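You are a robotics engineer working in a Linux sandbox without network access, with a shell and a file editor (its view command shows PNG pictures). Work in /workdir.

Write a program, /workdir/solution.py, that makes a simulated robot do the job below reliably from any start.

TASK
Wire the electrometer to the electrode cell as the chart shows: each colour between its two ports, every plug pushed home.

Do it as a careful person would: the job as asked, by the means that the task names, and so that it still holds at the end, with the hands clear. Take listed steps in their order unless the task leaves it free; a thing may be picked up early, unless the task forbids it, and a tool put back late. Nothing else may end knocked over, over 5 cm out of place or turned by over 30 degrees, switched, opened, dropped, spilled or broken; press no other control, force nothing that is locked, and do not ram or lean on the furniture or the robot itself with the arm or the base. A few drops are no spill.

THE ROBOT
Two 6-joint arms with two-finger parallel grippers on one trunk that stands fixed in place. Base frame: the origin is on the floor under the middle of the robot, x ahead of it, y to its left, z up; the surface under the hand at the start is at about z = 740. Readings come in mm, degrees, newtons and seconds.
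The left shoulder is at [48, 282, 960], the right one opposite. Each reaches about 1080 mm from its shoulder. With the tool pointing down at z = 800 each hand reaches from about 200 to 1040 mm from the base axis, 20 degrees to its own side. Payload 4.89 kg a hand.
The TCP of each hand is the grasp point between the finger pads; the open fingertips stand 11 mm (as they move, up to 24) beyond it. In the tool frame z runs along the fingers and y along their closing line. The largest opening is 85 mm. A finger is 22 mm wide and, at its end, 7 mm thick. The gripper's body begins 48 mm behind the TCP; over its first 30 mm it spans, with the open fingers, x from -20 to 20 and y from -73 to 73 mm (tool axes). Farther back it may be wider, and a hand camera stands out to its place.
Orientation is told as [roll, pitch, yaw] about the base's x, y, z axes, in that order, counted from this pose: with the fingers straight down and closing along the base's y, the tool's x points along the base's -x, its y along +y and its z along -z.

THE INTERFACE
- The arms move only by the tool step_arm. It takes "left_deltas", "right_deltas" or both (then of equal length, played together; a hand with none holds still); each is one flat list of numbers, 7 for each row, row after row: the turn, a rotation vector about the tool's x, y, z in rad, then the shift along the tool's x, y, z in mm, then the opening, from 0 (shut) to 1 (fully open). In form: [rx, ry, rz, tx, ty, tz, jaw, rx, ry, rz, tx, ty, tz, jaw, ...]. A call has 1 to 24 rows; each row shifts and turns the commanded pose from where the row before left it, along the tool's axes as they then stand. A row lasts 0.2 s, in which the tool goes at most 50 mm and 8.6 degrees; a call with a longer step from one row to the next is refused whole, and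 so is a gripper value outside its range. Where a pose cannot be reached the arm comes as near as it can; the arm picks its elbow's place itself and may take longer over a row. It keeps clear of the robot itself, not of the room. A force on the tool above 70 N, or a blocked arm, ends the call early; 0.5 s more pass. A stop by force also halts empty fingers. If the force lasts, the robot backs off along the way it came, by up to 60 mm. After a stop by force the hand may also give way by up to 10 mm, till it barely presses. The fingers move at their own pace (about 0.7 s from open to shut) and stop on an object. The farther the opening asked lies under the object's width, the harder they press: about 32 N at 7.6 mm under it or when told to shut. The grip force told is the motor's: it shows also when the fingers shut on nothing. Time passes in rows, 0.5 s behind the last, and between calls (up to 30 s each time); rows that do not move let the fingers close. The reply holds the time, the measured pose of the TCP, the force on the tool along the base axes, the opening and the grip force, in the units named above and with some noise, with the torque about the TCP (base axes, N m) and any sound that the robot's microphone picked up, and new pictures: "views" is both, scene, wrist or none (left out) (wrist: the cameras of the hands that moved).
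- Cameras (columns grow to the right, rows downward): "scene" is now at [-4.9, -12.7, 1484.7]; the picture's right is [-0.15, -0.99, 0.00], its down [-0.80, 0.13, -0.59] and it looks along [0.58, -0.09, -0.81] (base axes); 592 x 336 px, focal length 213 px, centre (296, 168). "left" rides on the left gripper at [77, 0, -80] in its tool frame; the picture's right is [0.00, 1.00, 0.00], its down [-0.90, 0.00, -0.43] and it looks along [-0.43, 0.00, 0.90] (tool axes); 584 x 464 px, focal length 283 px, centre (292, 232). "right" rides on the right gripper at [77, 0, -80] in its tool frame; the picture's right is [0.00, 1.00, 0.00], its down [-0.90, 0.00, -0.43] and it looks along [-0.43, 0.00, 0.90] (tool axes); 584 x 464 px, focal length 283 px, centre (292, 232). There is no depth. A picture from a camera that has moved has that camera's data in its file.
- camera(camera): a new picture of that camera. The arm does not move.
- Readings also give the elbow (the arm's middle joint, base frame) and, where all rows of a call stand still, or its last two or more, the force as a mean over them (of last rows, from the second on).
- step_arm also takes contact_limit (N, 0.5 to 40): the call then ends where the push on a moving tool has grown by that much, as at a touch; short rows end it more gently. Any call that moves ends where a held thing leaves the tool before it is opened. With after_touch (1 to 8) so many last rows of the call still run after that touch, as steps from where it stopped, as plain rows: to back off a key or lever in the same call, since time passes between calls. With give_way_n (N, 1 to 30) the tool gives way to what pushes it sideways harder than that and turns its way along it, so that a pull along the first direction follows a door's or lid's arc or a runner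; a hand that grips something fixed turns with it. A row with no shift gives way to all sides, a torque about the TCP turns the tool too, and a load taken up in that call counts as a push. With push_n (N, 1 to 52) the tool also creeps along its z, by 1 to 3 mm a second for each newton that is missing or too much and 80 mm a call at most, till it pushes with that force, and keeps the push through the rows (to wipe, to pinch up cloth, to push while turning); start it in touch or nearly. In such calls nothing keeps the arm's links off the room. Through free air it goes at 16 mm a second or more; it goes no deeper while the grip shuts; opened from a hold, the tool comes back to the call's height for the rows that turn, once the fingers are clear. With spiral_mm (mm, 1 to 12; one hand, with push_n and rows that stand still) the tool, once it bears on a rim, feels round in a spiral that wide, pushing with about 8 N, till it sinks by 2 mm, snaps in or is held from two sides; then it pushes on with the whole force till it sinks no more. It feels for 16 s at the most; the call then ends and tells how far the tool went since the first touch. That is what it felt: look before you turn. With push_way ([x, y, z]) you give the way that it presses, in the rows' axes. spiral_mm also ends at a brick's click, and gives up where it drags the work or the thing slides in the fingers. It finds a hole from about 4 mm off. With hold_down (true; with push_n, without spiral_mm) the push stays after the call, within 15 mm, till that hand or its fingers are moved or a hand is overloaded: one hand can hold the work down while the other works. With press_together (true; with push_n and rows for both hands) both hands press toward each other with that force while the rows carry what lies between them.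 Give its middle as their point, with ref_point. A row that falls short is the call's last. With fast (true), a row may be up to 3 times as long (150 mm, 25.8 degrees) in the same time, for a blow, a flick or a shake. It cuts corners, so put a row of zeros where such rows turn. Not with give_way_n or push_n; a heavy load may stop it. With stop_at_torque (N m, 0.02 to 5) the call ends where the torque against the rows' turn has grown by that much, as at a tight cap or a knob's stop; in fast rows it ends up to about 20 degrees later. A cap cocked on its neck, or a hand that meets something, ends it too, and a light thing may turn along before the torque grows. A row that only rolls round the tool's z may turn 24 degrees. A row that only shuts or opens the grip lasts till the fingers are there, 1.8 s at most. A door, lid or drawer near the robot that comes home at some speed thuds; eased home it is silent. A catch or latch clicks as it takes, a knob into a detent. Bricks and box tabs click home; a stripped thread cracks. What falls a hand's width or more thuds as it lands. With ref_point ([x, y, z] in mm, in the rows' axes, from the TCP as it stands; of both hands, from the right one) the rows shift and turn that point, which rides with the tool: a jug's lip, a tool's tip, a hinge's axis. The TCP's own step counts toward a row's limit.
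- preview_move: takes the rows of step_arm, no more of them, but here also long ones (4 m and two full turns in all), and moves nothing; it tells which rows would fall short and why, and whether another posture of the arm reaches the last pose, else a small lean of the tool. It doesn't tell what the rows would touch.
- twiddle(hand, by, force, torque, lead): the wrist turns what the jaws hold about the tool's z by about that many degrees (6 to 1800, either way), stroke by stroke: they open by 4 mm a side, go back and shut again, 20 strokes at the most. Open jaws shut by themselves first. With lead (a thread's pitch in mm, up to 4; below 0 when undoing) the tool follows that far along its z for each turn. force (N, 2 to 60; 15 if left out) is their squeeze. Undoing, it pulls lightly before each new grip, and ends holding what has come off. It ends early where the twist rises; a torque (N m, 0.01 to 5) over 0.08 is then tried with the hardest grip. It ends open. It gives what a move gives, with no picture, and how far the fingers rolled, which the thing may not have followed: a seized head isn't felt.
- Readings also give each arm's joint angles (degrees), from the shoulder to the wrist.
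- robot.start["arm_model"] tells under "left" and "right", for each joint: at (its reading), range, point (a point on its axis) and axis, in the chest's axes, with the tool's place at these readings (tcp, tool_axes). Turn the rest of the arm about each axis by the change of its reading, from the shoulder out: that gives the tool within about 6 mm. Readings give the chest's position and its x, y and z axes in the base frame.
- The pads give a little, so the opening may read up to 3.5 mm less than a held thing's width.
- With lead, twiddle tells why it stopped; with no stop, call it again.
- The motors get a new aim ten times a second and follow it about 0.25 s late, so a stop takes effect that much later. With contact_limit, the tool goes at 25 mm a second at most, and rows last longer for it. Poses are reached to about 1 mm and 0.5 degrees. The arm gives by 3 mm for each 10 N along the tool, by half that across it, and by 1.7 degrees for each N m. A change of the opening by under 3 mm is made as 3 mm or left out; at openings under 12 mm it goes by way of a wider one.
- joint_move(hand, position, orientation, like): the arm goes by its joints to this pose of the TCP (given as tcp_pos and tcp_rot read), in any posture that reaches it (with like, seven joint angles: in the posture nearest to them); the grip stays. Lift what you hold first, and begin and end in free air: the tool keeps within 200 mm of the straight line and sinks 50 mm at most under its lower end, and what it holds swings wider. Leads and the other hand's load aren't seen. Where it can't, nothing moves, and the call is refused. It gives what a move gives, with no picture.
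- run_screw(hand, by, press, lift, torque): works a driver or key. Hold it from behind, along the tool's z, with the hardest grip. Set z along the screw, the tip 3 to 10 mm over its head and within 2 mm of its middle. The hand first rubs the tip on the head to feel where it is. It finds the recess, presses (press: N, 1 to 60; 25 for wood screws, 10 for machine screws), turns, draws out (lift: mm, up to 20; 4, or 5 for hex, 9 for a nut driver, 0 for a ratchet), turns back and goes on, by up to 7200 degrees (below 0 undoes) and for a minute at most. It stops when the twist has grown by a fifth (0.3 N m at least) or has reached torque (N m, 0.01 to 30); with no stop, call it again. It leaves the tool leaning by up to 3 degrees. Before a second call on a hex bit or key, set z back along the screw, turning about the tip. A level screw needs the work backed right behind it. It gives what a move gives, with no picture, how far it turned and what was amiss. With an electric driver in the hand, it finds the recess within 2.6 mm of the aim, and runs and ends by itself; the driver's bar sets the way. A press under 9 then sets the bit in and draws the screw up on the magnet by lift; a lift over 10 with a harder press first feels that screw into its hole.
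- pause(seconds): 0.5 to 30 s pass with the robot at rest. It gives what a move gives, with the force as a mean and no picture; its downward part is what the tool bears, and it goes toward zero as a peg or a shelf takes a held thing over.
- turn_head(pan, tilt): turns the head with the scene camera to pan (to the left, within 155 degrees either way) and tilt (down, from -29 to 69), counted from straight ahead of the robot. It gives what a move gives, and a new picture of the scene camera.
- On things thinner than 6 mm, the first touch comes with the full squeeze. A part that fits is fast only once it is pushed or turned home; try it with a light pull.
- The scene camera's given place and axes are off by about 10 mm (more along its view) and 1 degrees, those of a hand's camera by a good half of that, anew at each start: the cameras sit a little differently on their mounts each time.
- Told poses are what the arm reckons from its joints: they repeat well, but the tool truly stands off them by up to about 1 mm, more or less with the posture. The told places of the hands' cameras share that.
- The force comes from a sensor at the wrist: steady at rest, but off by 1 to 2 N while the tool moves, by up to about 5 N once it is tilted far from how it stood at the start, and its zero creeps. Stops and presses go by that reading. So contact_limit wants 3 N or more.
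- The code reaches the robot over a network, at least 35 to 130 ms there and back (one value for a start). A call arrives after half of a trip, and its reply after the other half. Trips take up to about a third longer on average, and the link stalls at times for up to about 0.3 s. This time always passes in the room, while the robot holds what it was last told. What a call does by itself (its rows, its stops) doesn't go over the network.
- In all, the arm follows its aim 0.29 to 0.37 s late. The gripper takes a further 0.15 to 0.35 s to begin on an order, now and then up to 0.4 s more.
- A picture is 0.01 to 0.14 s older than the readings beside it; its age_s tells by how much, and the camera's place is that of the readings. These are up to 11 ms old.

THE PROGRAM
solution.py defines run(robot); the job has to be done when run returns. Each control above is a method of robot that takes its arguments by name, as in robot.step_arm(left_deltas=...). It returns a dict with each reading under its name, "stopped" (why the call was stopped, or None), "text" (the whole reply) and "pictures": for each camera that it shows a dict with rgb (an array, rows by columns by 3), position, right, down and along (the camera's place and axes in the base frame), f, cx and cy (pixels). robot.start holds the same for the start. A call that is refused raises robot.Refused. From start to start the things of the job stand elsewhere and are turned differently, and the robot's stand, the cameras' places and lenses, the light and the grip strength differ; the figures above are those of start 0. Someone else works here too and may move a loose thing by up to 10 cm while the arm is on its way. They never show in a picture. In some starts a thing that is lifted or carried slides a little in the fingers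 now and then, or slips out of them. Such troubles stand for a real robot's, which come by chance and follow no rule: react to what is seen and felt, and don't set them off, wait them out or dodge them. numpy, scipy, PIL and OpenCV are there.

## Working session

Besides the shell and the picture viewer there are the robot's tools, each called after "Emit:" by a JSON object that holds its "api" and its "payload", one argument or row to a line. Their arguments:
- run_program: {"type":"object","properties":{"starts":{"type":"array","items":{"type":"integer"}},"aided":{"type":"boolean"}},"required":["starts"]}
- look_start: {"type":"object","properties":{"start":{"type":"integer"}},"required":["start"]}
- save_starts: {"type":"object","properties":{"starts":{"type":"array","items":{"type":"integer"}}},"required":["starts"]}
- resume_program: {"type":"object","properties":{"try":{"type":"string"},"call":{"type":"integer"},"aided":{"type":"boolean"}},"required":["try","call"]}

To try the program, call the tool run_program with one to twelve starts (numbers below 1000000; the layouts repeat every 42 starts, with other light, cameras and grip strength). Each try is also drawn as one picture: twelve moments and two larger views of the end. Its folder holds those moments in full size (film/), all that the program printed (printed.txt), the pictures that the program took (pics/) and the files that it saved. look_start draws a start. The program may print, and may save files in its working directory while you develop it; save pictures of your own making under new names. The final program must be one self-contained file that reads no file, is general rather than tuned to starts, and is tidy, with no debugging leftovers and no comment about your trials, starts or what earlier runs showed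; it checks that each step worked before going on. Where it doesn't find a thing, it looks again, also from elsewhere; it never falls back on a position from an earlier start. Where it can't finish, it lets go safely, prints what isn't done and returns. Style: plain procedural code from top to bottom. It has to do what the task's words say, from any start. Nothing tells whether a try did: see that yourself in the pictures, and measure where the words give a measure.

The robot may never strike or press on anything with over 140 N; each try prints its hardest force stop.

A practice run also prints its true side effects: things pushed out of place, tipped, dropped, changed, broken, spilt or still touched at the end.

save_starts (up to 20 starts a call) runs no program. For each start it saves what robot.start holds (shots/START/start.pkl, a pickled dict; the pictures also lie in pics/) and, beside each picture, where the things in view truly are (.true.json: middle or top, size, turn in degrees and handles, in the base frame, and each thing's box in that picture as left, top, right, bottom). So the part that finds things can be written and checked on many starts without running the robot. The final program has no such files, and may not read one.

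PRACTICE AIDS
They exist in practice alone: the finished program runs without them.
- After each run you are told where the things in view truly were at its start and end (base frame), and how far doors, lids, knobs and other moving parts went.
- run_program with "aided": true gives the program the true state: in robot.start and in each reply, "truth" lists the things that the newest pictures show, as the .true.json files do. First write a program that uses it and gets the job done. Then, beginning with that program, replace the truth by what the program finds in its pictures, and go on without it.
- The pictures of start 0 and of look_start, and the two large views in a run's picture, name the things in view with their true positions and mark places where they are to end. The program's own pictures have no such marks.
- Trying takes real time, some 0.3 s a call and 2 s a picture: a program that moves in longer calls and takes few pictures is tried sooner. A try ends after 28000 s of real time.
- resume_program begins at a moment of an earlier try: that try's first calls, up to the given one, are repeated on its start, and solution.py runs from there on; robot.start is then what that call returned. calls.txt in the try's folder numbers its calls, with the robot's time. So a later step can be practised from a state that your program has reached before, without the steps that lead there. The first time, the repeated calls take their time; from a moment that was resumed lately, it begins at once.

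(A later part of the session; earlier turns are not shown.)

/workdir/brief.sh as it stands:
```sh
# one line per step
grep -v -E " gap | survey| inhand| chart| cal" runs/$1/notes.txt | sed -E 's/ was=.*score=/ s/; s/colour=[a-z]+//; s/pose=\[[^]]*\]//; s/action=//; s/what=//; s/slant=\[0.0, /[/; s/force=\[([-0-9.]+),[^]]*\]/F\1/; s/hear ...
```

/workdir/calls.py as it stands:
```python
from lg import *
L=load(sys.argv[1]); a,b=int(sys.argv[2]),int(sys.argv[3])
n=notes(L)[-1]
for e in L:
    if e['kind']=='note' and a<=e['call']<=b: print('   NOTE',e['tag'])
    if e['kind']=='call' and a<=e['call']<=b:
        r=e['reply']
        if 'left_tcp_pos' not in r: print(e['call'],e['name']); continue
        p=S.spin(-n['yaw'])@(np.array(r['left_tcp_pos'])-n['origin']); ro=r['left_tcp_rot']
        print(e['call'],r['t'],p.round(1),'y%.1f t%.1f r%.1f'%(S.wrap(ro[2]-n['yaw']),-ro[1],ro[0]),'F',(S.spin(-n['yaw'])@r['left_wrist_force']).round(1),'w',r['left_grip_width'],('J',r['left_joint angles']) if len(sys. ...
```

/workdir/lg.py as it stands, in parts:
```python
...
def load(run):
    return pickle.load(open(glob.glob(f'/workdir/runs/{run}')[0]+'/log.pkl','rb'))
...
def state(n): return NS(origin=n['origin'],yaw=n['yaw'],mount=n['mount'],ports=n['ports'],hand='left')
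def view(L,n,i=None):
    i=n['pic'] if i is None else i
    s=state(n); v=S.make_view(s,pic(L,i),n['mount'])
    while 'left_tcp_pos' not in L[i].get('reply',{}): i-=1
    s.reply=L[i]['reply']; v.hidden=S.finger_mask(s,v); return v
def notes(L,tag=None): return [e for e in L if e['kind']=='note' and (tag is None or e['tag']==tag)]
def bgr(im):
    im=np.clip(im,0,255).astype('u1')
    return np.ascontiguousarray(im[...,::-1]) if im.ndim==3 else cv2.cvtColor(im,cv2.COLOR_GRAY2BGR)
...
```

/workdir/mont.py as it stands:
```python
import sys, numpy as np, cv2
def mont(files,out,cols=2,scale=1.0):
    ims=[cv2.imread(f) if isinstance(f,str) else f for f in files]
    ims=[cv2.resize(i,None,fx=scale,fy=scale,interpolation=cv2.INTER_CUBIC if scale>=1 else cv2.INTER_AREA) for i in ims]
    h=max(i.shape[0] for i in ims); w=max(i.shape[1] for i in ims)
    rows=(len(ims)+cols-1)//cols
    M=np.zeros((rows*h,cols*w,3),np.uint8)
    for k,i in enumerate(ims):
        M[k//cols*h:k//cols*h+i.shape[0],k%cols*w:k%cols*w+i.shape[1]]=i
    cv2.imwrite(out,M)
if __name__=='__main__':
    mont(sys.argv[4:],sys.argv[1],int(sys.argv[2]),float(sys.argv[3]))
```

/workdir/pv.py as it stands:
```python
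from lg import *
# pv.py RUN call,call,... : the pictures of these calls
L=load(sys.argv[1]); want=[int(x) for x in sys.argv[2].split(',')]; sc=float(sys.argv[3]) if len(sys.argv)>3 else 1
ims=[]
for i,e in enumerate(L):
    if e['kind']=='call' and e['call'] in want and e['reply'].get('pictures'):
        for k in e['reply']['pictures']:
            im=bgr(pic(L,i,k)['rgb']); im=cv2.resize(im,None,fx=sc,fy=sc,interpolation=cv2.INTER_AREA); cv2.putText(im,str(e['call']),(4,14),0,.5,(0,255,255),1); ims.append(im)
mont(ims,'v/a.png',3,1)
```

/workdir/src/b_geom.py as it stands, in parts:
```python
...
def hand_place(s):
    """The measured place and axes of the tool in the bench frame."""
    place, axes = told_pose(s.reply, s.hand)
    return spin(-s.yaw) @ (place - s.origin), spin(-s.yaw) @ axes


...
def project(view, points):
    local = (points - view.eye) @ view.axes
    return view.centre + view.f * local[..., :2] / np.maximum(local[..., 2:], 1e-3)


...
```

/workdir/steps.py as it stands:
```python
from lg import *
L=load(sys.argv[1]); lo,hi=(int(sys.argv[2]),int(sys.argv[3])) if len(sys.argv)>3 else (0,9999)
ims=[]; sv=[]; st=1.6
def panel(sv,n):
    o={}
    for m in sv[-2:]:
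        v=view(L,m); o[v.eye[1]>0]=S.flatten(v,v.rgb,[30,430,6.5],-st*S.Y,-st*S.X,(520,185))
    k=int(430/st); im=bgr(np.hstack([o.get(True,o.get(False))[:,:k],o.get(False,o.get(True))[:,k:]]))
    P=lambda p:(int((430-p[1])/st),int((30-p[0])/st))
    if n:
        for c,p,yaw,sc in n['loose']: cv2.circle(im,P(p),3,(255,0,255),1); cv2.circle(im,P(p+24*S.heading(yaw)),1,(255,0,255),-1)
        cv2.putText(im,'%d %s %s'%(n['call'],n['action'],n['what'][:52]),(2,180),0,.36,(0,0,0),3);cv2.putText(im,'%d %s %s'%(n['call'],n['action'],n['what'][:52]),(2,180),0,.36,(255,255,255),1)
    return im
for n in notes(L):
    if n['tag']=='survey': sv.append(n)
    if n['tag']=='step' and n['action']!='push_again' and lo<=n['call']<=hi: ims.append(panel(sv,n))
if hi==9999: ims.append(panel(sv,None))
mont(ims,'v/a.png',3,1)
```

View /workdir/v/a.png

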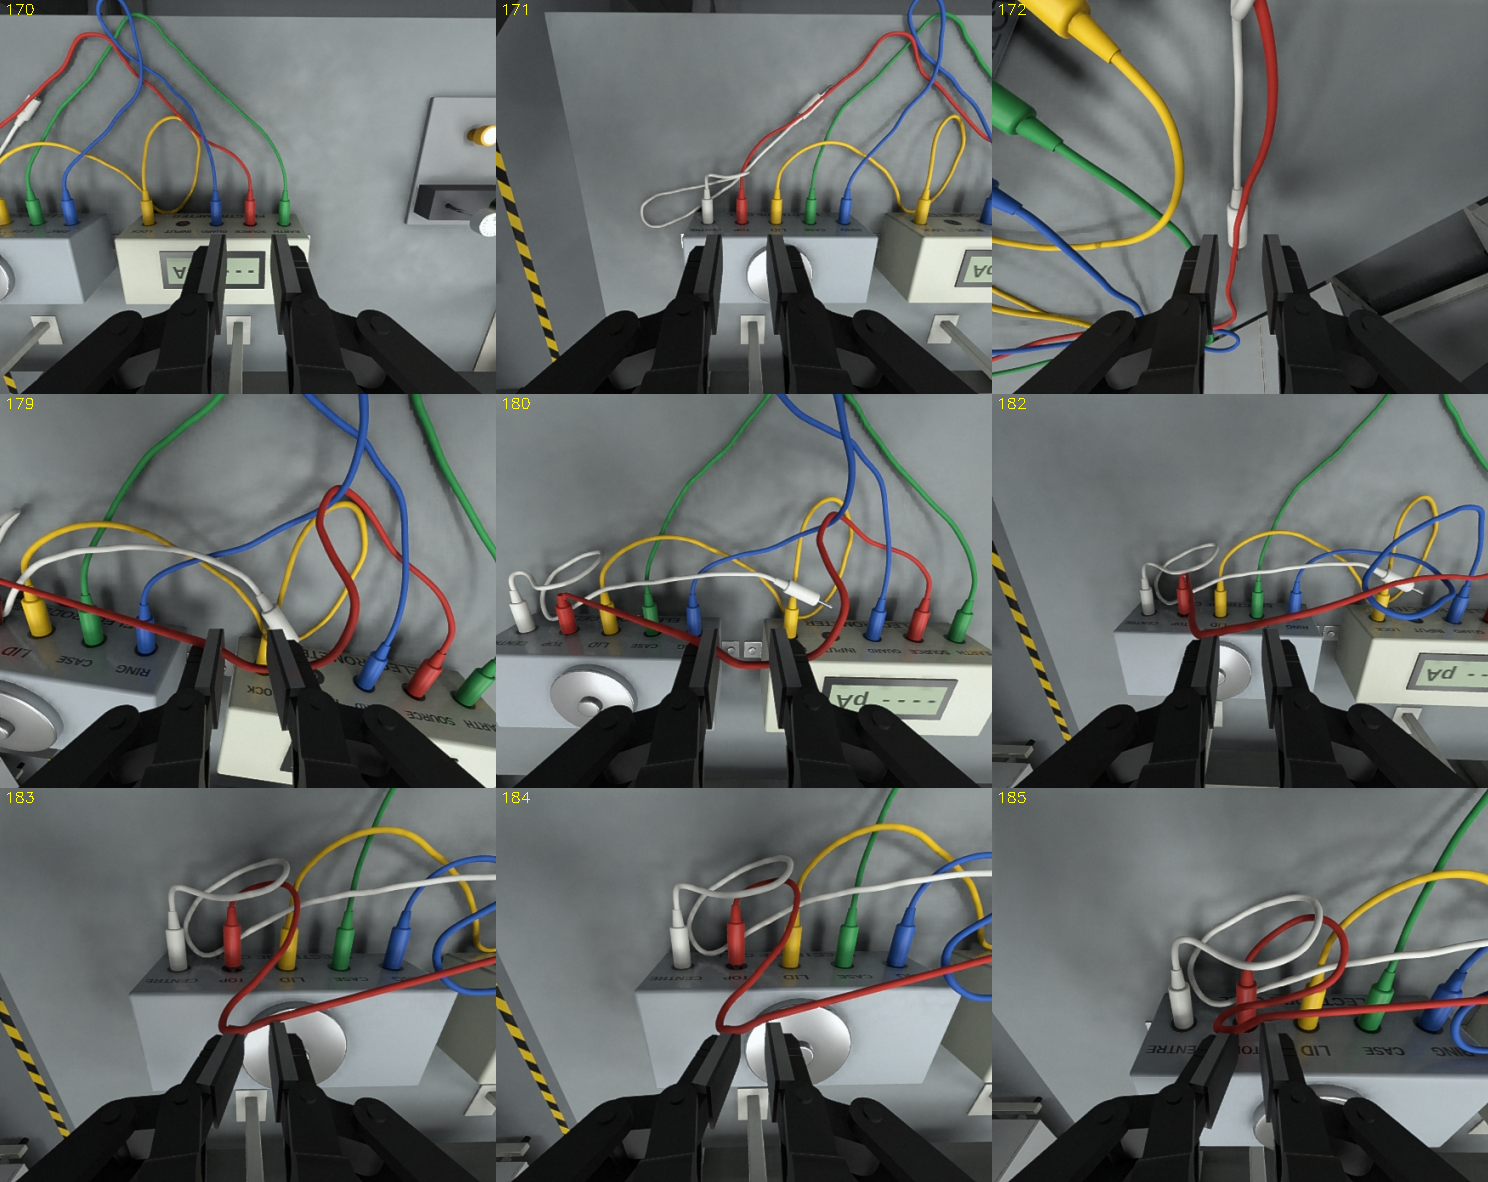

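```bash
cd /workdir && python3 calls.py 016_start8 96 106 | grep -v NOTE | cut -c1-150;  sh brief.sh 016_start8 200 | grep -A1 '^96'; python3 calls.py 016_start23 253 263 | grep -v NOTE| cut -c1-150; python3 pv.py 016_start8 95,96,97 0.85; cp v/a.png v/b.png; python3 pv.py 016_start23 156,157,159,252,254,260,261,262,263 0.85; python3 -c "
import cv2,numpy as np
a=cv2.imread('v/a.png');b=cv2.imread('v/b.png');cv2.imwrite('v/a.png',np.vstack([b,a]))"
```

```text
96 249.9 [-57.5 175.  239.6] y-0.1 t-8.9 r-0.2 F [ 0.4 -0.2 -0.4] w 21.6  
97 256.0 [-124.9  -32.1   69.2] y95.8 t0.1 r-0.1 F [0.5 0.2 0.3] w 21.6  
98 259.0 [-125.   -27.4   28.8] y96.2 t-0.0 r-0.3 F [ 2.5 -0.4  2.1] w 22.0  
99 265.2 [-124.1  -28.    28.1] y96.3 t-0.1 r-0.2 F [ 4.1 -0.7  1.8] w 13.7  
100 266.9 [-120.9  -68.9   31.6] y96.3 t0.1 r0.0 F [0.1 0.6 0.7] w 13.7  
101 270.2 [-106.1 -147.9   83.8] y91.9 t4.8 r-3.8 F [16.1 23.2 -5.8] w 2.9  ['stopped in row 9 (left hand): the force on the tool passed i']
102 273.3 [-101.8 -140.8   84.3] y91.9 t5.8 r-4.4 F [ 0.6  0.5 -0.4] w 20.8  
103 277.1 [ -66.3 -188.7  238.9] y0.0 t-8.8 r0.2 F [ 0.3 -0.  -0.9] w 20.8  
104 279.5 [ -58.1 -175.5  240.4] y0.0 t-9.1 r0.1 F [0.6 0.3 0. ] w 20.8  
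105 282.1 [-58.7 175.6 238.9] y0.0 t-9.1 r-0.2 F [ 0.4  0.3 -0.6] w 20.8  
106 284.9 [  4.9 -48.7 150.4] y0.1 t0.3 r-0.1 F [ 0.   0.6 -0.5] w 20.8  
96 t250 move_plug c50 (white@[-126, -17]/96 grip(c14 t0 r0 l4) None) | hover s0.62 | grip c11 cv2.20 | lay spot=[-130.0, -210.0, 6.5] turn=90.00 |
106 t285 push_again cost=-50 (5) | push gap=-0.11 F-12.8 () | push gap=-0.40 F-23.9 () |
253 727.1 [ -57.3 -175.   240.1] y0.0 t-9.0 r0.2 F [ 1.2 -0.2  0.6] w 21.2  
254 731.6 [-106.2  205.3   65.2] y-84.8 t-0.1 r8.1 F [ 0.8 -0.7  0.6] w 12.5  
255 734.3 [-99.9 204.8  24.9] y-84.8 t-0.2 r8.1 F [-0.1 -0.2  2.3] w 12.5  
256 736.1 [-99.7 204.8  23.7] y-84.8 t-0.2 r8.1 F [ 0.4 -0.4  0.8] w 2.9  
257 738.5 [-101.1  229.7   29.4] y-85.3 t-0.1 r7.7 F [ 5.3 -3.3 -0.9] w 2.9  ['stopped in row 8 (left hand): the force on the tool changed ']
258 739.5 [-101.2  229.5   29.8] y-85.3 t-0.1 r7.7 F [ 5.7 -3.4 -0.4] w 2.9  
259 742.2 [-102.6  230.7   29.9] y-85.0 t0.1 r7.9 F [ 2.1 -2.4 -0.3] w 11.9  
260 745.4 [-85.  201.1  98.9] y-53.7 t-1.5 r-0.5 F [ 11.4  -0.9 -19.8] w 22.0  ['stopped in row 9 (left hand): the force on the tool passed i']
261 747.0 [-77.3 116.1 121.3] y-34.6 t-0.4 r-0.9 F [0.6 0.  1.4] w 20.3  ['heard: pop, rip', 'stopped in row 5 (left hand): the force on the tool pass
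262 749.4 [ -56.5 -175.1  232.1] y0.3 t-8.7 r0.9 F [0.8 1.4 0.4] w 20.3  
263 751.5 [ -58.2 -175.2  241.2] y0.3 t-9.1 r0.0 F [0.4 0.6 0.8] w 20.3  
```

View /workdir/v/a.png

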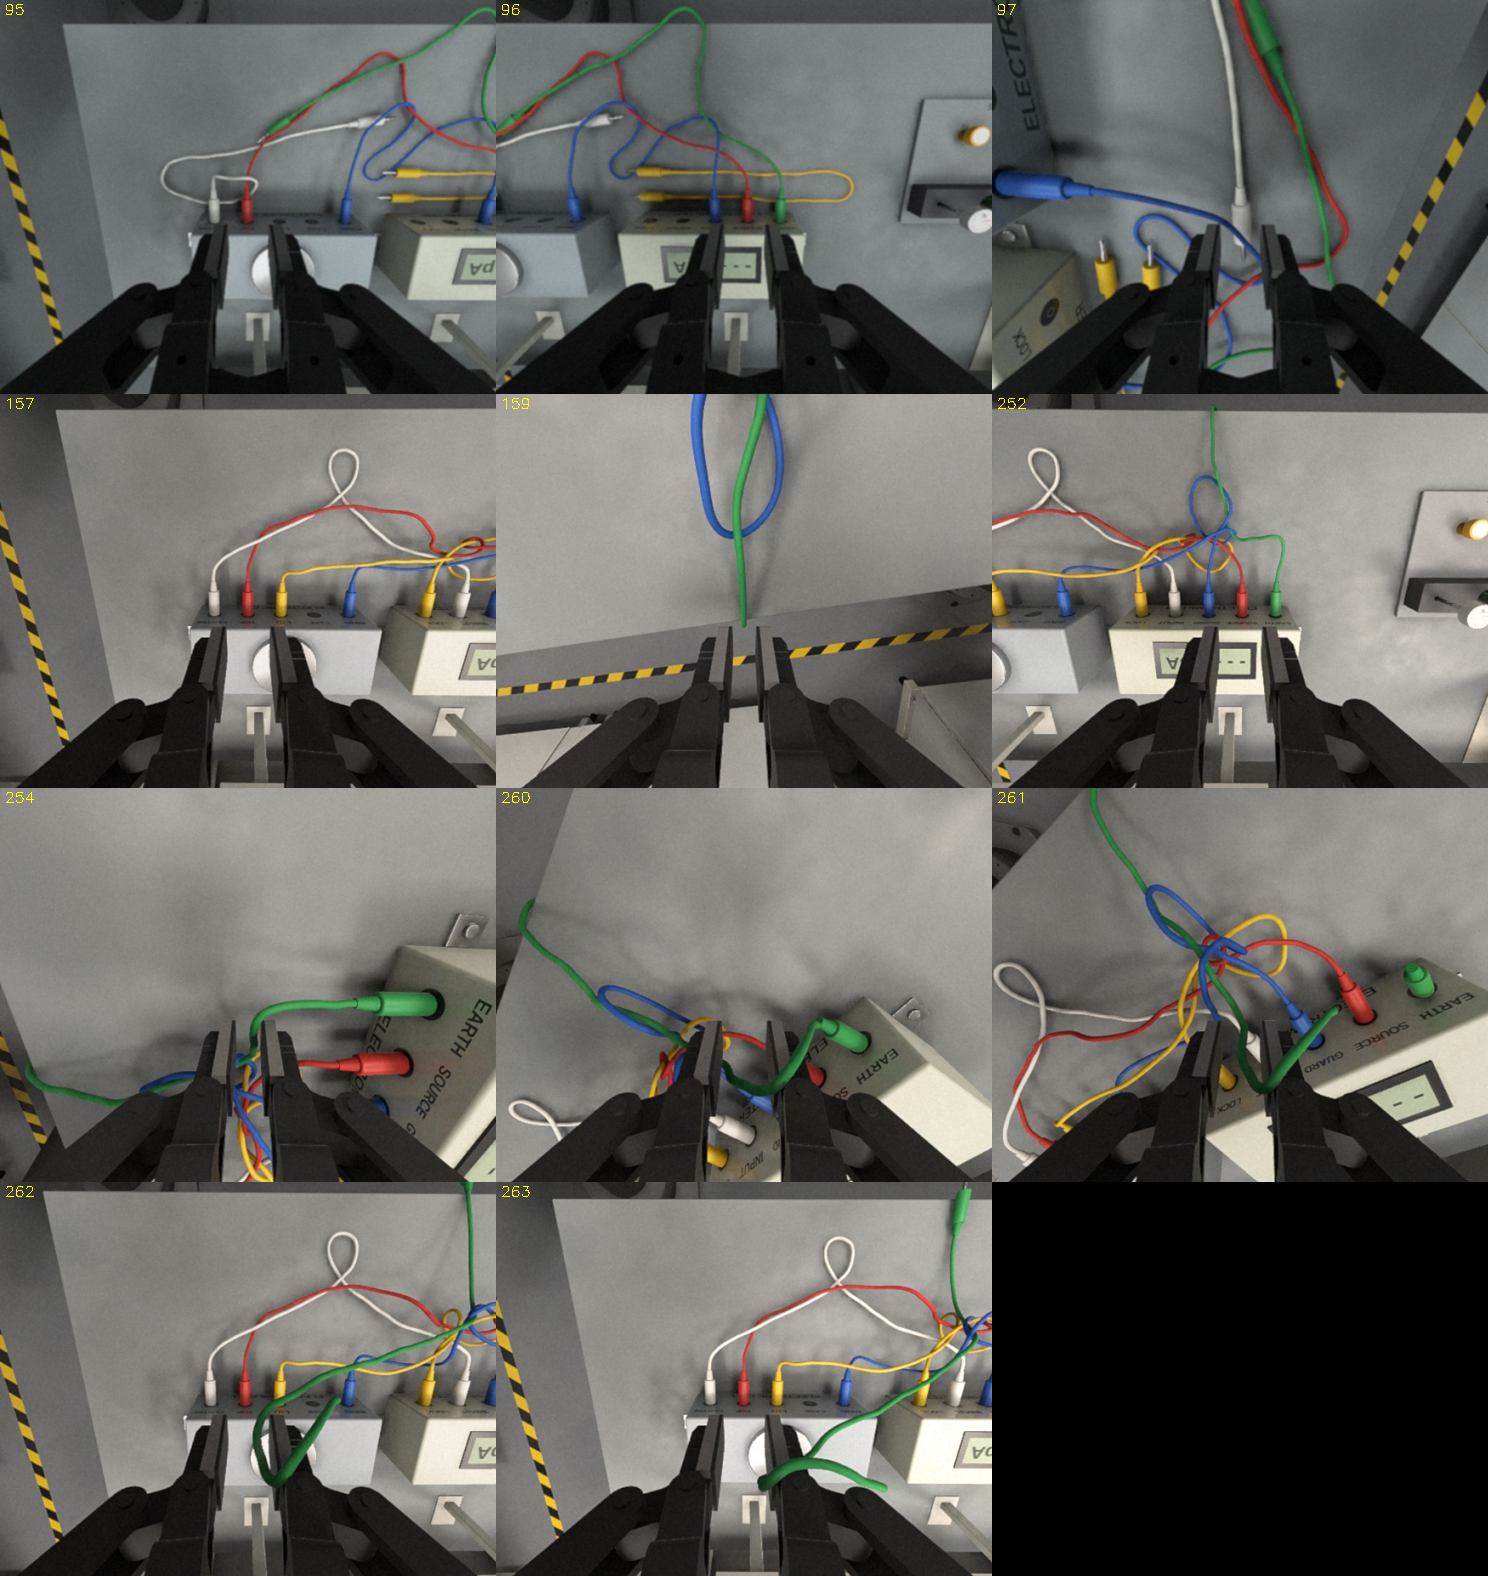

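```bash
cd /workdir && python3 steps.py 016_start23 0 60; cp v/a.png v/b.png; python3 steps.py 016_start27; python3 -c "
import cv2,numpy as np
a=cv2.imread('v/a.png');b=cv2.imread('v/b.png');cv2.imwrite('v/a.png',np.vstack([b,a]))"; sh brief.sh 016_start27 150
```

```text
14 t41 move_plug c-5 (red@[-208, 153]/-82 grip(c6 t0 r-10 l0) 8) | hover s0.97 | grip c6 cv4.22 | press F-4.3 | press F-3.3 | push gap=-0.68 F-13.2 (s
25 t71 move_plug c-6 (green@[-209, 29]/71 grip(c9 t0 r15 l0) 0) | hover s0.97 | grip c9 cv3.11 | lay spot=[-190.0, 300.0, 6.5] turn=0.00 |
35 t98 move_plug c1 (red@[-205, 148]/59 grip(c9 t0 r15 l0) 1) | hover s0.92 | grip c9 cv3.11 | lay spot=[-110.0, 0.0, 6.5] turn=0.00 |
45 t123 move_plug c4 (green@[-175, 16]/70 grip(c3 t0 r10 l0) 0) | hover s0.96 | grip c3 cv4.22 | press F-2.3 | press F-2.5 | push gap=-0.39 F-11.2 (sn
56 t152 move_plug c18 (white@[-37, -69]/97 grip(c14 t0 r-15 l0) 9) | hover s0.90 | grip c15 cv3.11 | lay spot=[-120.0, 15.0, 6.5] turn=90.00 |
64 t181 move_plug c12 (white@[-83, -12]/68 grip(c2 t0 r5 l0) 9) | hover s0.82 | grip c1 cv5.34 | press F-2.4 | press F-6.8 | push gap=-1.34 F-11.4 (sn
75 t209 move_plug c26 (yellow@[-38, 56]/-85 grip(c10 t0 r15 l0) 7) | hover s0.99 | grip c10 cv3.11 | press F-2.1 | press F-6.4 | push gap=-1.05 F-10.2
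86 t239 move_plug c26 (blue@[-100, 342]/84 grip(c1 t0 r5 l0) 5) | hover s0.96 | grip c0 cv4.71 | press F-4.2 | press F-2.8 | push gap=0.13 F-14.3 (sna
98 t272 move_plug c21 (blue@[-138, 315]/79 grip(c1 t8 r0 l0) 2) | hover s0.94 | grip c0 cv4.71 | press F-3.7 | press F-3.1 | push gap=-0.36 F-12.2 (sn
109 t303 pull_cord c44 (yellow [-60.1, -140.9, 6.5] grip(c9 t0 r0 l-0) 35) | cord length=75.00 | lay spot=[-110.0, -150.0, 6.5] turn=-63.00 |
117 t332 move_plug c45 (white@[-140, -72]/84 grip(c9 t0 r0 l4) None) | hover s0.84 | grip c9 cv2.20 | lay spot=[-110.0, -270.0, 6.5] turn=83.99 |
125 t360 move_plug c14 (white@[-98, -254]/63 grip(c1 t8 r0 l0) 3) | hover s0.78 | grip c0 cv4.71 | press F-1.5 | press F-6.3 | push gap=-1.65 F-9.4 (s
136 t392 pull_cord c36 (yellow [-67.3, -149.5, 6.5] grip(c2 t0 r0 l-0) 35) | cord length=15.00 | lay spot=[-100.0, -240.0, 6.5] turn=-49.52 |
144 t421 move_plug c17 (yellow@[-103, -243]/-51 grip(c1 t8 r0 l0) 4) | hover s0.97 | grip c0 cv4.71 | press F-1.8 | press F-5.9 | push gap=3.20 F-23.9
156 t453 push_again cost=-50 (4) | push gap=0.44 F-13.4 (snap) |
```

View /workdir/v/a.png

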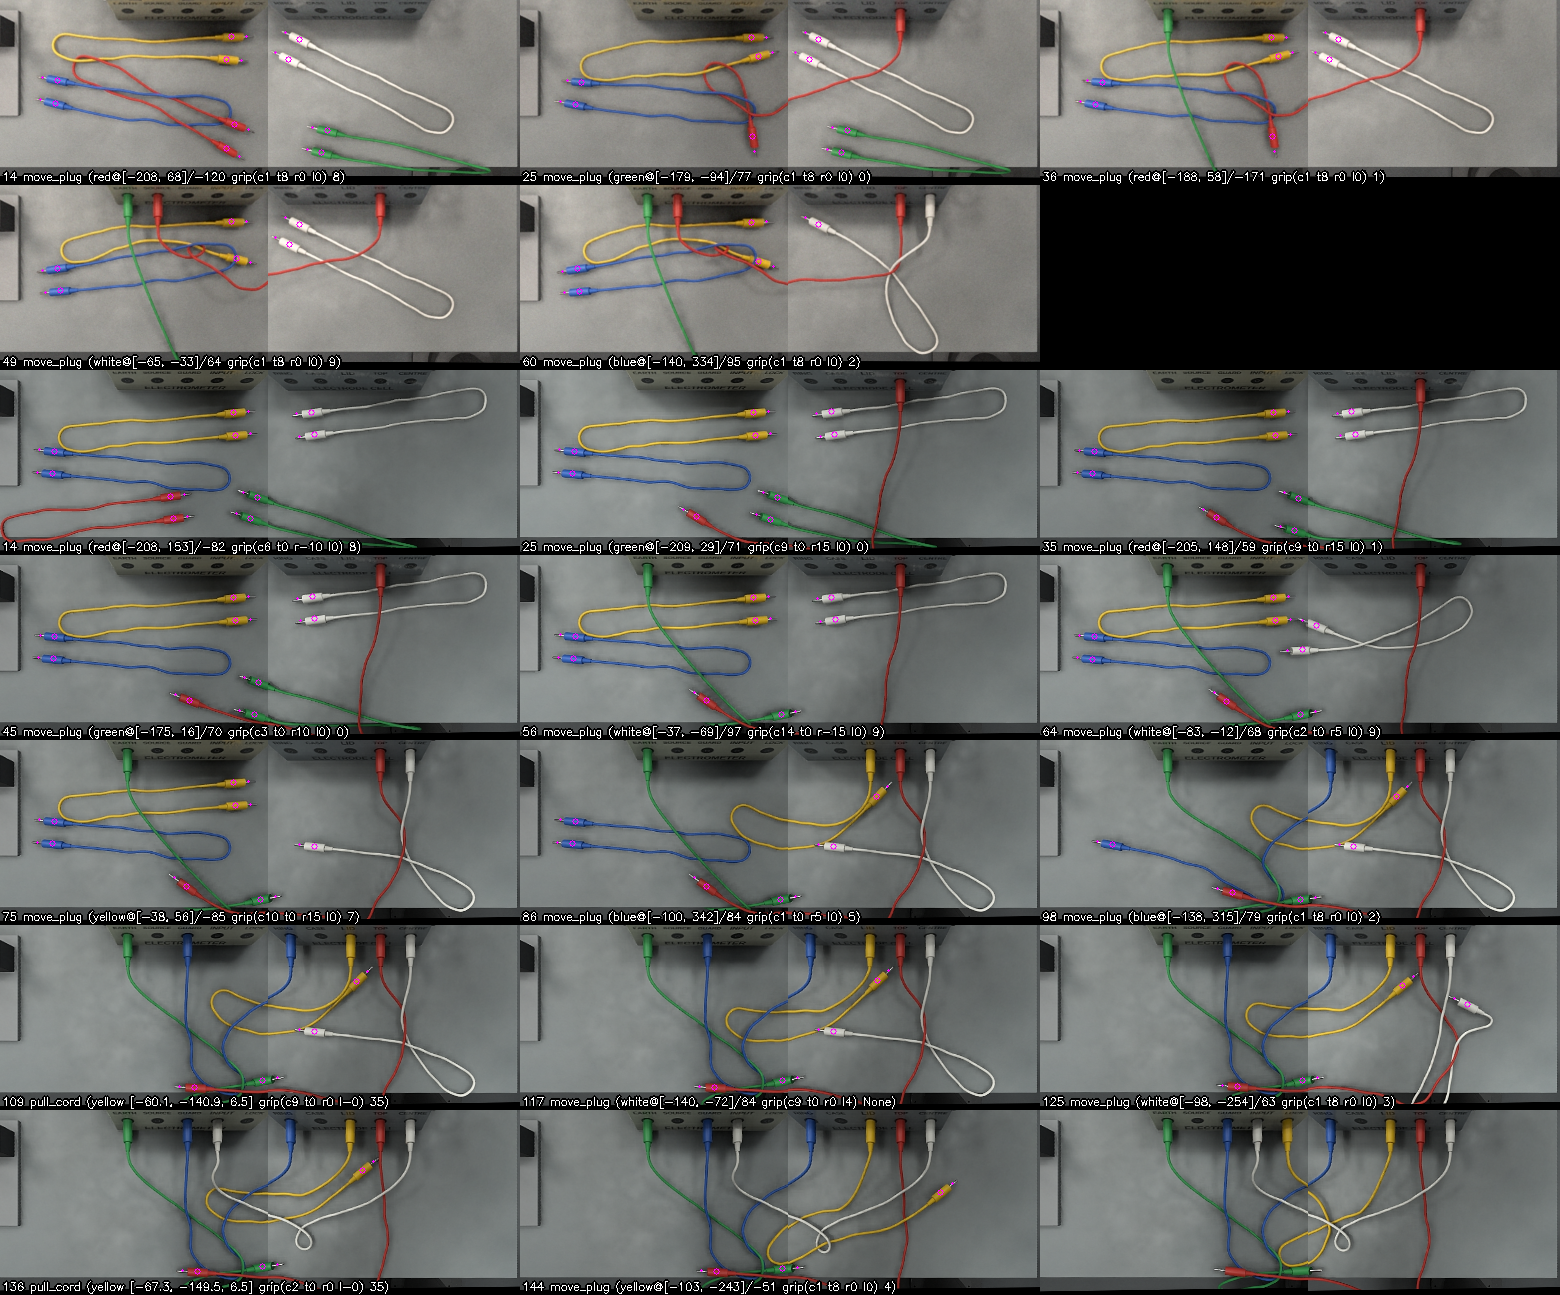

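```bash
cd /workdir && python3 calls.py 016_start27 26 33 j | grep -v NOTE | cut -c1-230; python3 calls.py 016_start27 36 42 j | grep -v NOTE | cut -c1-230; cat > t23.py <<'E'
from lg import *
import collections
W=[]
for run in sorted(glob.glob('runs/01[0-6]_*')):
    try: L=load(run[5:])
    except Exception as e: continue
    for i,e in enumerate(L):
        if e['kind']=='note' and e['tag']=='grip':
            cs=[x for x in L[i:i+8] if x['kind']=='call' and 'left_grip_width' in x['reply']]
            for c in cs:
                d=c['args'].get('left_deltas')
                if d and d[-1]==0: W.append((c['reply']['left_grip_width'],c['reply']['left_grasp_force'],run[5:],c['call'])); break
print(sorted(collections.Counter(w[0] for w in W).items()))
print([w for w in W if not 12.4<w[0]<13.05])
print(collections.Counter((w[2],round(w[1])) for w in W).most_common(40))
E
python3 t23.py
```

```text
26 79.5 [-195.6   18.8   67. ] y71.1 t0.2 r15.1 F [ 0.6 -0.  -0.9] w 21.7 ('J', [-16.8, -7.9, 0.0, 152.6, 132.5, 98.9, 55.3]) 
27 82.7 [-204.5   22.7   28.3] y71.0 t0.2 r14.9 F [0.9 0.6 4.5] w 21.7 ('J', [-18.4, 1.2, 0.0, 156.7, 146.1, 99.1, 53.7]) 
28 84.7 [-204.3   23.2   27. ] y71.0 t0.3 r14.8 F [0.5 1.9 2.9] w 12.7 ('J', [-18.4, 1.5, 0.0, 156.8, 146.6, 99.2, 53.7]) 
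29 86.5 [-219.   -17.3   30.2] y71.5 t-0.1 r15.1 F [ 0.3  0.4 -1.2] w 12.7 ('J', [-10.6, -0.7, 0.0, 157.0, 142.9, 97.2, 61.8]) 
30 88.2 [-205.1  -20.7   83.2] y71.0 t0.1 r3.3 F [ 0.1 -0.4 -0.7] w 12.7 ('J', [-15.1, -22.0, 0.0, 158.7, 134.1, 91.9, 56.1]) 
31 89.4 [-205.1  -20.6   83. ] y71.0 t0.1 r3.3 F [-0.1 -0.4 -0.8] w 12.7 ('J', [-15.1, -21.9, 0.0, 158.7, 134.0, 91.9, 56.1]) 
32 90.4 [-205.3  -20.8   82. ] y71.0 t0.1 r3.4 F [-0.1 -0.3 -0.8] w 12.7 ('J', [-15.1, -21.6, 0.0, 158.8, 134.4, 91.9, 56.1]) 
33 92.3 [-205.3  -20.8   82. ] y71.0 t0.1 r3.3 F [ 0.1 -0.3 -0.6] w 21.7 ('J', [-15.1, -21.7, 0.0, 158.8, 134.4, 91.9, 56.1]) 
36 104.4 [-197.4  131.5   67. ] y65.7 t-0.2 r15.1 F [ 0.1 -0.  -0.9] w 21.7 ('J', [-38.2, -6.5, 0.0, 153.8, 140.0, 103.2, 28.5]) 
37 107.6 [-205.3  136.4   28.3] y65.7 t-0.2 r15.1 F [ 0.3  0.3 -0.6] w 21.3 ('J', [-40.2, 4.0, 0.0, 157.2, 154.3, 103.4, 26.4]) ['stopped in row 9 (left hand): the force on the tool changed ']
38 109.5 [-205.2  136.4   28.3] y65.7 t-0.2 r15.1 F [ 0.1  0.2 -0.9] w 12.7 ('J', [-40.2, 4.0, 0.0, 157.2, 154.3, 103.5, 26.4]) 
39 111.1 [-216.3  118.8   32.5] y65.7 t-0.2 r15.1 F [ 0.2  0.1 -1.4] w 12.7 ('J', [-38.6, 0.3, 0.0, 159.1, 152.2, 103.3, 28.0]) 
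40 112.9 [-203.7  113.5   83.6] y65.6 t0.2 r4.5 F [-0.  -0.3 -1. ] w 12.7 ('J', [-45.6, -21.4, 0.0, 158.9, 136.2, 94.3, 20.2]) 
41 114.2 [-203.8  113.6   84.7] y65.6 t0.2 r4.5 F [-0.1 -0.5 -1.1] w 12.7 ('J', [-45.6, -21.7, 0.0, 158.8, 135.8, 94.3, 20.2]) 
42 115.2 [-203.9  113.7   83.5] y65.6 t0.2 r4.5 F [-0.1 -0.4 -1.1] w 12.7 ('J', [-45.6, -21.4, 0.0, 158.9, 136.2, 94.3, 20.2]) 
[(0.0, 3), (2.9, 2), (3.6, 1), (7.5, 1), (12.0, 1), (12.2, 1), (12.3, 1), (12.7, 126), (12.8, 77), (12.9, 14), (13.0, 15), (13.2, 1), (13.7, 1)]
[(7.5, 37.3, '011_start25', 195), (12.3, 34.5, '011_start27', 183), (0.0, 24.9, '011_start27', 231), (0.0, 28.1, '011_start27', 286), (0.0, 27.6, '011_start27', 310), (13.2, 44.1, '016_start13', 132), (3.6, 18.3, '016_start13', 252), (12.2, 24.5, '016_start14', 86), (2.9, 29.7, '016_start23', 112), (2.9, 29.8, '016_start23', 121), (12.0, 39.0, '016_start28', 98), (13.7, 35.9, '016_start8', 99)]
[(('011_start25', 38), 26), (('011_start27', 35), 22), (('016_start0', 32), 16), (('016_start1', 34), 15), (('016_start13', 44), 15), (('016_start2', 23), 13), (('016_start23', 30), 13), (('011_start20', 27), 12), (('016_start14', 25), 12), (('016_start28', 39), 12), (('010_start3', 30), 11), (('016_start7', 45), 9), (('016_start8', 36), 9), (('011_start27', 34), 7), (('016_start27', 34), 6), (('016_start27', 35), 6), (('011_start25', 37), 5), (('011_start20', 26), 4), (('016_start14', 24), 4), (('016_start7', 44), 4), (('016_start8', 35), 4), (('016_start13', 43), 3), (('011_start27', 28), 2), (('016_start2', 22), 2), (('016_start28', 38), 2), (('011_start20', 25), 1), (('011_start27', 30), 1), (('011_start27', 25), 1), (('016_start1', 33), 1), (('016_start13', 18), 1), (('016_start23', 31), 1), (('016_start23', 29), 1), (('016_start28', 36), 1), (('016_start7',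 39), 1), (('016_start8', 32), 1)]
```

```bash
cd /workdir && cat > t24.py <<'E'
from lg import *
ims=[]
for run,calls in (('016_start23',[254,260,261,262,263,264]),('016_start0',[179,180,182,183,185,190])):
    L=load(run); n=notes(L)[-1]
    for i,e in enumerate(L):
        if e['kind']=='call' and e['call'] in calls and e['reply'].get('pictures'):
            v=view(L,n,i); s=state(n); s.reply=e['reply']; p,ax=S.hand_place(s); w=e['reply']['left_grip_width']
            im=cv2.resize(bgr(v.rgb)[240:400,212:372],None,fx=2.4,fy=2.4,interpolation=cv2.INTER_CUBIC)
            for side in (1,-1):
                for back in (0,18.75,37.5):
                    q=(S.project(v,p+ax@np.array([11,side*w/2,S.FINGERTIP-back]))-(212,240)+0.5)*2.4
                    cv2.circle(im,tuple(int(x) for x in q),2,(255,0,255),-1)
            cv2.putText(im,str(e['call']),(4,14),0,.5,(0,255,255),1); ims.append(im)
mont(ims,'v/a.png',4,1)
E
python3 t24.py
```

```text
(no output)
```

View /workdir/v/a.png

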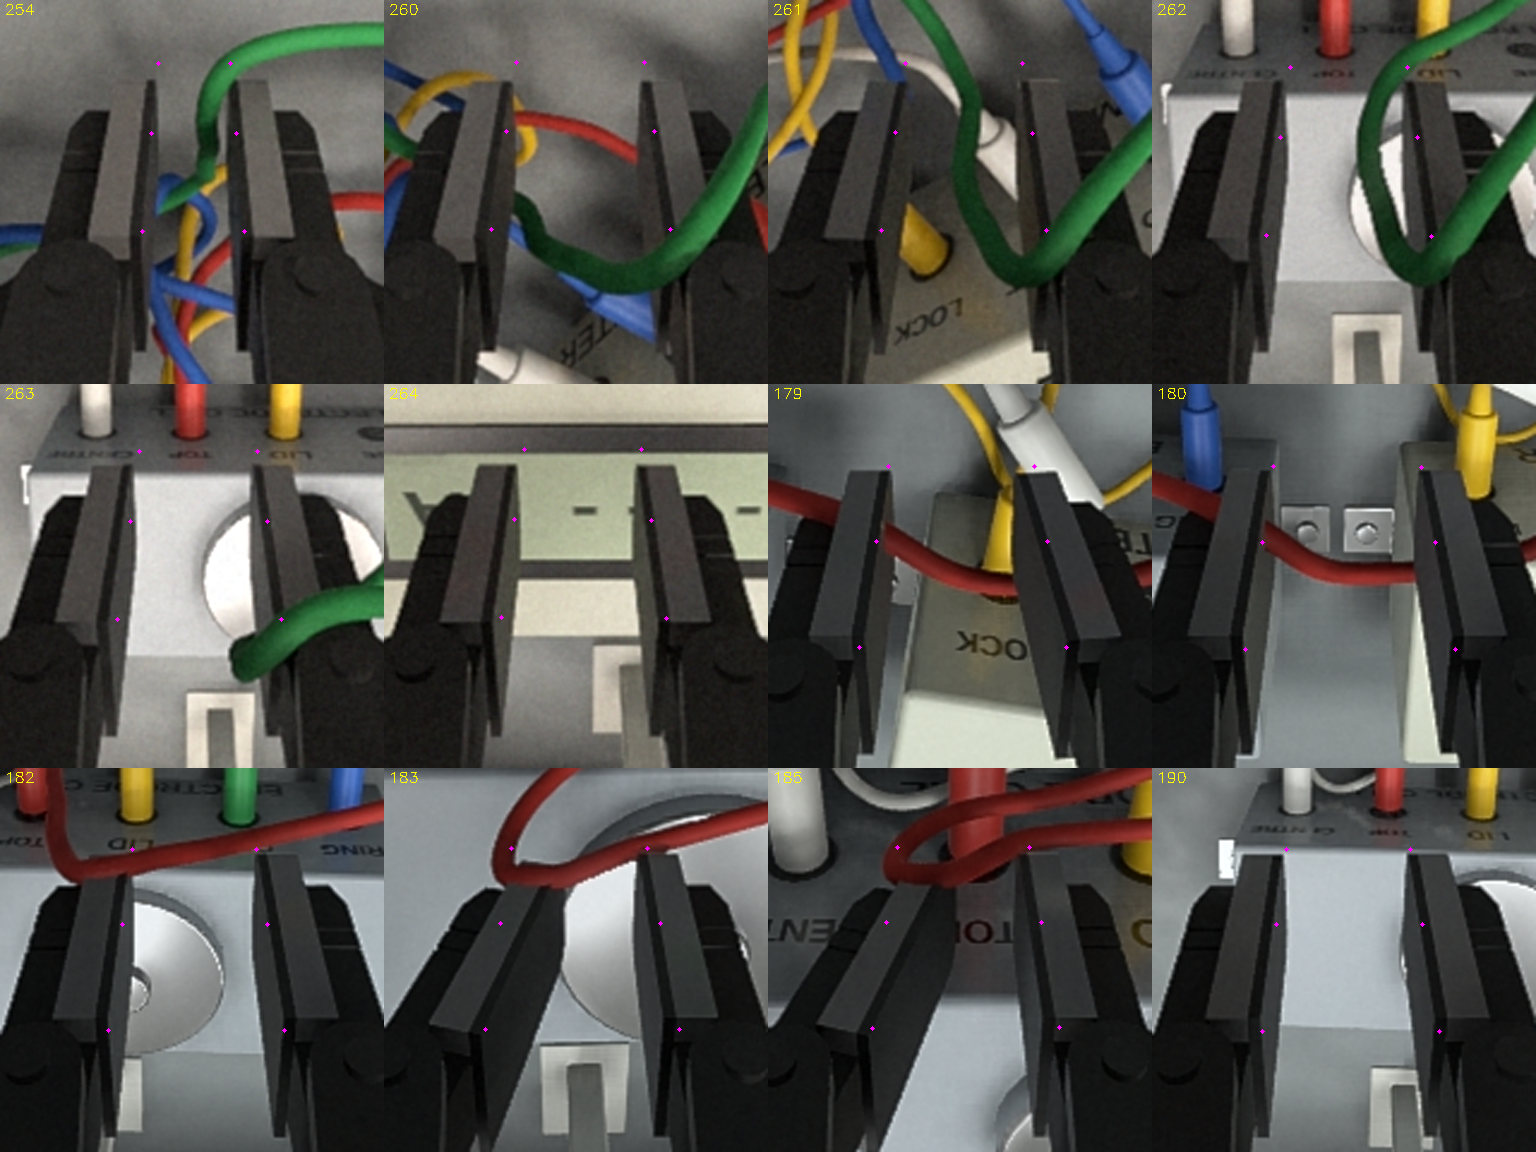

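```bash
cd /workdir && sh brief.sh 016_start7 170 | cut -c1-170; grep " gap port=7" runs/016_start7/notes.txt | tail -4; grep " gap " runs/016_start7/notes.txt | tail -10; python3 steps.py 016_start7 100 200
```

```text
14 t39 move_plug c-16 (red@[-168, 128]/-111 grip(c1 t0 r-5 l0) 1) | hover s0.96 | grip c1 cv5.34 | press F-4.8 | press F-3.6 | push gap=1.41 F-17.2 (snap) |
25 t66 move_plug c-9 (green@[-195, -79]/95 grip(c1 t8 r0 l0) 0) | hover s0.95 | grip c1 cv5.34 | press F-6.7 | press F-3.7 | push gap=1.63 F-18.7 (snap) |
36 t92 move_plug c0 (red@[-202, 133]/-109 grip(c1 t8 r0 l0) 8) | hover s0.96 | grip c0 cv4.71 | press F-4.8 | press F-3.9 | push gap=0.33 F-14.9 (snap) |
47 t118 move_plug c20 (green@[-82, -10]/-42 grip(c1 t8 r0 l0) None) | hover s0.96 | grip c0 cv4.71 | lay spot=[-190.0, -135.0, 6.5] turn=-41.53 |
55 t138 move_plug c21 (white@[-75, -58]/79 grip(c3 t0 r-5 l0) 9) | hover s0.66 | grip c3 cv4.22 | press F-3.9 | press F-4.6 | push gap=-0.60 F-12.5 (snap) |
66 t164 move_plug c26 (white@[-41, -63]/81 grip(c7 t0 r-15 l0) None) | hover s0.90 | grip c6 cv3.11 | lay spot=[-100.0, -45.0, 6.5] turn=81.66 |
74 t186 move_plug c16 (green@[-177, -160]/-92 grip(c1 t8 r0 l0) 6) | hover s0.97 | grip c0 cv4.71 | press F-3.5 | press F-3.0 | push gap=0.44 F-12.2 (snap) |
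85 t210 move_plug c35 (yellow@[-65, 104]/-101 grip(c1 t0 r5 l0) 7) | hover s0.98 | grip c1 cv5.34 | press F-4.7 | press F-3.0 | push gap=0.49 F-14.2 (snap) |
96 t236 move_plug c28 (blue@[-98, 323]/87 grip(c1 t0 r5 l0) 2) | hover s0.94 | grip c1 cv5.34 | press F-5.4 | press F-3.5 | push gap=1.11 F-16.9 (snap) |
107 t260 move_plug c39 (white@[-101, -49]/91 grip(c12 t0 r0 l4) None) | hover s0.63 | grip c11 cv2.20 | lay spot=[-100.0, 0.0, 6.5] turn=18.00 |
115 t282 move_plug c13 (white@[-101, -6]/69 grip(c3 t8 r0 l0) 3) | hover s0.79 | grip c3 cv4.71 | press F-3.3 | press F-3.1 | push gap=-0.67 F-12.3 (snap) |
126 t306 pull_cord c40 (yellow [-10.7, -93.1, 6.5] grip(c5 t0 r0 l-0) 35) | cord length=45.00 | lay spot=[-130.0, -180.0, 6.5] turn=-46.63 |
135 t333 move_plug c69 (blue@[-136, 267]/77 grip(c1 t8 r0 l0) 5) | hover s0.90 | grip c0 cv4.71 | press F-4.3 | press F-4.0 | push gap=0.37 F-14.2 (snap) |
146 t359 pull_cord c108 (yellow [-74.6, -78.3, 6.5] grip(c74 t0 r0 l-0) 35) | cord length=25.00 |
151 t372 pull_cord c115 (yellow [-39.1, -99.5, 6.5] grip(c80 t0 r0 l-0) 35) | cord length=85.00 |
156 t386 pull_cord c117 (yellow [-29.6, -102.5, 6.5] grip(c82 t0 r0 l-0) 35) | cord length=35.00 | lay spot=[-140.0, -180.0, 6.5] turn=-39.01 |
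164 t405 pull_cord c119 (yellow [-28.9, -112.9, 6.5] grip(c85 t0 r0 l-0) 35) | cord length=55.00 |
169 t418 pull_cord c119 (yellow [-30.5, -113.3, 6.5] grip(c84 t0 r0 l-0) 35) | cord length=25.00 |
174 t432 pull_cord c122 (yellow [-47.5, -125.3, 6.5] grip(c87 t0 r0 l-0) 35) | cord length=75.00 |
179 t446 pull_cord c128 (yellow [-30.7, -114.5, 6.5] grip(c93 t0 r0 l-0) 35) | cord length=195.00 |
184 t460 pull_cord c130 (yellow [-30.9, -114.6, 6.5] grip(c96 t0 r0 l-0) 35) | cord length=215.00 |
189 t475 pull_cord c131 (yellow [-30.9, -114.8, 6.5] grip(c96 t0 r0 l-0) 35) | cord length=85.00 |
195 t491 pull_cord c126 (yellow [-47.6, -124.8, 6.5] grip(c91 t0 r0 l-0) 35) | cord length=45.00 |
200 t504 pull_cord c132 (yellow [-30.9, -114.9, 6.5] grip(c97 t0 r8 l-0) 35) | cord length=25.00 | lay spot=[-140.0, -180.0, 6.5] turn=-35.63 |
209 t525 push_again cost=-50 (7) | push gap=2.21 F-19.0 () |
217 t542 pull_cord c83 (yellow [-46.8, -124.4, 6.5] grip(c48 t0 r0 l-0) 35) | cord length=195.00 | lay spot=[-120.0, -210.0, 6.5] turn=-60.97 |
226 t564 pull_cord c117 (yellow [-29.1, -120.6, 6.5] grip(c83 t0 r0 l-0) 35) | cord length=105.00 |
232 t583 pull_cord c117 (yellow [-46.1, -121.6, 6.5] grip(c83 t0 r0 l-0) 35) | cord length=105.00 |
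238 t599 pull_cord c115 (yellow [-29.1, -121.3, 6.5] grip(c80 t0 r0 l-0) 35) | cord length=215.00 | lay spot=[-120.0, -210.0, 6.5] turn=-63.32 |
247 t622 pull_cord c120 (yellow [-29.8, -119.9, 6.5] grip(c85 t0 r0 l-0) 35) | cord length=125.00 |
253 t640 pull_cord c122 (yellow [-29.7, -119.3, 6.5] grip(c87 t0 r0 l-0) 35) | cord length=145.00 | lay spot=[-150.0, -165.0, 6.5] turn=-73.15 |
262 t661 pull_cord c140 (yellow [-49.3, -121.4, 6.5] grip(c105 t0 r0 l-0) 35) | cord length=25.00 |
268 t676 pull_cord c150 (yellow [-31.6, -117.4, 6.5] grip(c115 t0 r0 l-0) 35) | cord length=45.00 |
273 t688 pull_cord c158 (yellow [-32.0, -113.9, 6.5] grip(c123 t0 r-8 l-0) 35) | cord length=45.00 |
278 t702 pull_cord c164 (yellow [-32.2, -111.4, 6.5] grip(c129 t0 r0 l-0) 35) | cord length=25.00 |
283 t715 pull_cord c125 (yellow [-33.3, -112.2, 6.5] grip(c91 t0 r0 l-0) 35) | cord length=105.00 |
288 t732 pull_cord c128 (yellow [-32.2, -112.3, 6.5] grip(c93 t0 r0 l-0) 35) | cord length=195.00 |
293 t746 pull_cord c129 (yellow [-32.2, -112.2, 6.5] grip(c94 t0 r0 l-0) 35) | cord length=135.00 |
298 t762 pull_cord c133 (yellow [-32.5, -112.2, 6.5] grip(c98 t0 r0 l-0) 35) | cord length=235.00 |
303 t775 pull_cord c68 (yellow [-32.1, -112.0, 6.5] grip(c33 t0 r0 l-0) 35) | cord length=145.00 | lay spot=[-120.0, -195.0, 6.5] turn=-50.37 |
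311 t795 pull_cord c134 (yellow [-31.5, -108.6, 6.5] grip(c99 t0 r0 l-0) 35) | cord length=245.00 |
316 t807 pull_cord c68 (yellow [-31.5, -108.9, 6.5] grip(c33 t0 r0 l-0) 35) | cord length=145.00 | lay spot=[-150.0, -165.0, 6.5] turn=-79.10 |
324 t826 pull_cord c134 (yellow [-31.6, -106.9, 6.5] grip(c100 t0 r0 l-0) 35) | cord length=115.00 |
329 t842 pull_cord c76 (yellow [-31.7, -107.0, 6.5] grip(c41 t0 r0 l-0) 35) | cord length=145.00 | lay spot=[-150.0, -165.0, 6.5] turn=-78.92 |
337 t861 pull_cord c134 (yellow [-31.9, -105.7, 6.5] grip(c99 t0 r0 l-0) 35) | cord length=175.00 |
342 t876 pull_cord c85 (yellow [-31.7, -105.7, 6.5] grip(c51 t0 r0 l-0) 35) | cord length=155.00 | lay spot=[-150.0, -165.0, 6.5] turn=-74.03 |
350 t894 pull_cord c139 (yellow [-32.0, -104.2, 6.5] grip(c104 t0 r-8 l-0) 35) | cord length=85.00 |
355 t909 pull_cord c140 (yellow [-32.2, -105.1, 6.5] grip(c105 t0 r0 l-0) 35) | cord length=225.00 |
360 t922 pull_cord c144 (yellow [-32.2, -105.1, 6.5] grip(c109 t0 r0 l-0) 35) | cord length=195.00 | lay spot=[-170.0, -150.0, 6.5] turn=-86.38 |
368 t945 pull_cord c72 (yellow [-47.4, -86.0, 6.5] grip(c37 t0 r0 l-0) 35) | cord length=175.00 | lay spot=[-140.0, -150.0, 6.5] turn=-65.07 |
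377 t973 move_plug c19 (yellow@[-70, -57]/24 grip(c21 t0 r-15 l0) 4) | hover s0.96 | grip c16 cv4.22 |
381 t985 move_plug c96 (yellow@[-69, -59]/21 grip(c98 t0 r-15 l0) 4) | hover s0.92 | grip c97 cv3.11 |
385 t998 pull_cord c114 (yellow [-69.5, -60.8, 6.5] grip(c80 t0 r0 l-0) 35) | cord length=15.00 |
390 t1011 move_plug c124 (yellow@[-69, -61]/20 grip(c104 t20 r0 l0) None) | hover s0.94 | grip c36 cv4.71 | lay spot=[-190.0, -150.0, 6.5] turn=19.99 |
398 t1030 move_plug c3 (yellow@[-190, -153]/7 grip(c1 t8 r0 l0) 4) | hover s0.89 | grip c0 cv4.71 | press F-3.3 | press F-3.1 | push gap=0.38 F-16.2 (snap) |

385 t998 gap port=7 gap=1.15 aside=-0.23 score=0.91 turn=-0.64
390 t1011 gap port=7 gap=0.93 aside=-0.45 score=0.94 turn=-0.88
398 t1030 gap port=7 gap=1.34 aside=-0.36 score=0.94 turn=-0.80
409 t1054 gap port=7 gap=1.04 aside=-0.17 score=0.93 turn=-0.60
409 t1054 gap port=1 gap=0.35 aside=0.26 score=0.96 turn=0.29
409 t1054 gap port=0 gap=-0.15 aside=0.14 score=0.96 turn=-0.64
409 t1054 gap port=8 gap=0.05 aside=-0.28 score=0.96 turn=-1.20
409 t1054 gap port=9 gap=-0.78 aside=-0.59 score=1.00 turn=0.20
409 t1054 gap port=6 gap=0.45 aside=-0.30 score=0.98 turn=0.30
409 t1054 gap port=7 gap=1.04 aside=-0.17 score=0.93 turn=-0.60
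409 t1054 gap port=2 gap=0.01 aside=-0.03 score=0.96 turn=0.04
409 t1054 gap port=3 gap=-0.23 aside=-0.10 score=1.00 turn=0.37
409 t1054 gap port=5 gap=-0.03 aside=-0.85 score=0.86 turn=0.16
409 t1054 gap port=4 gap=-0.11 aside=-0.63 score=0.95 turn=2.23
```

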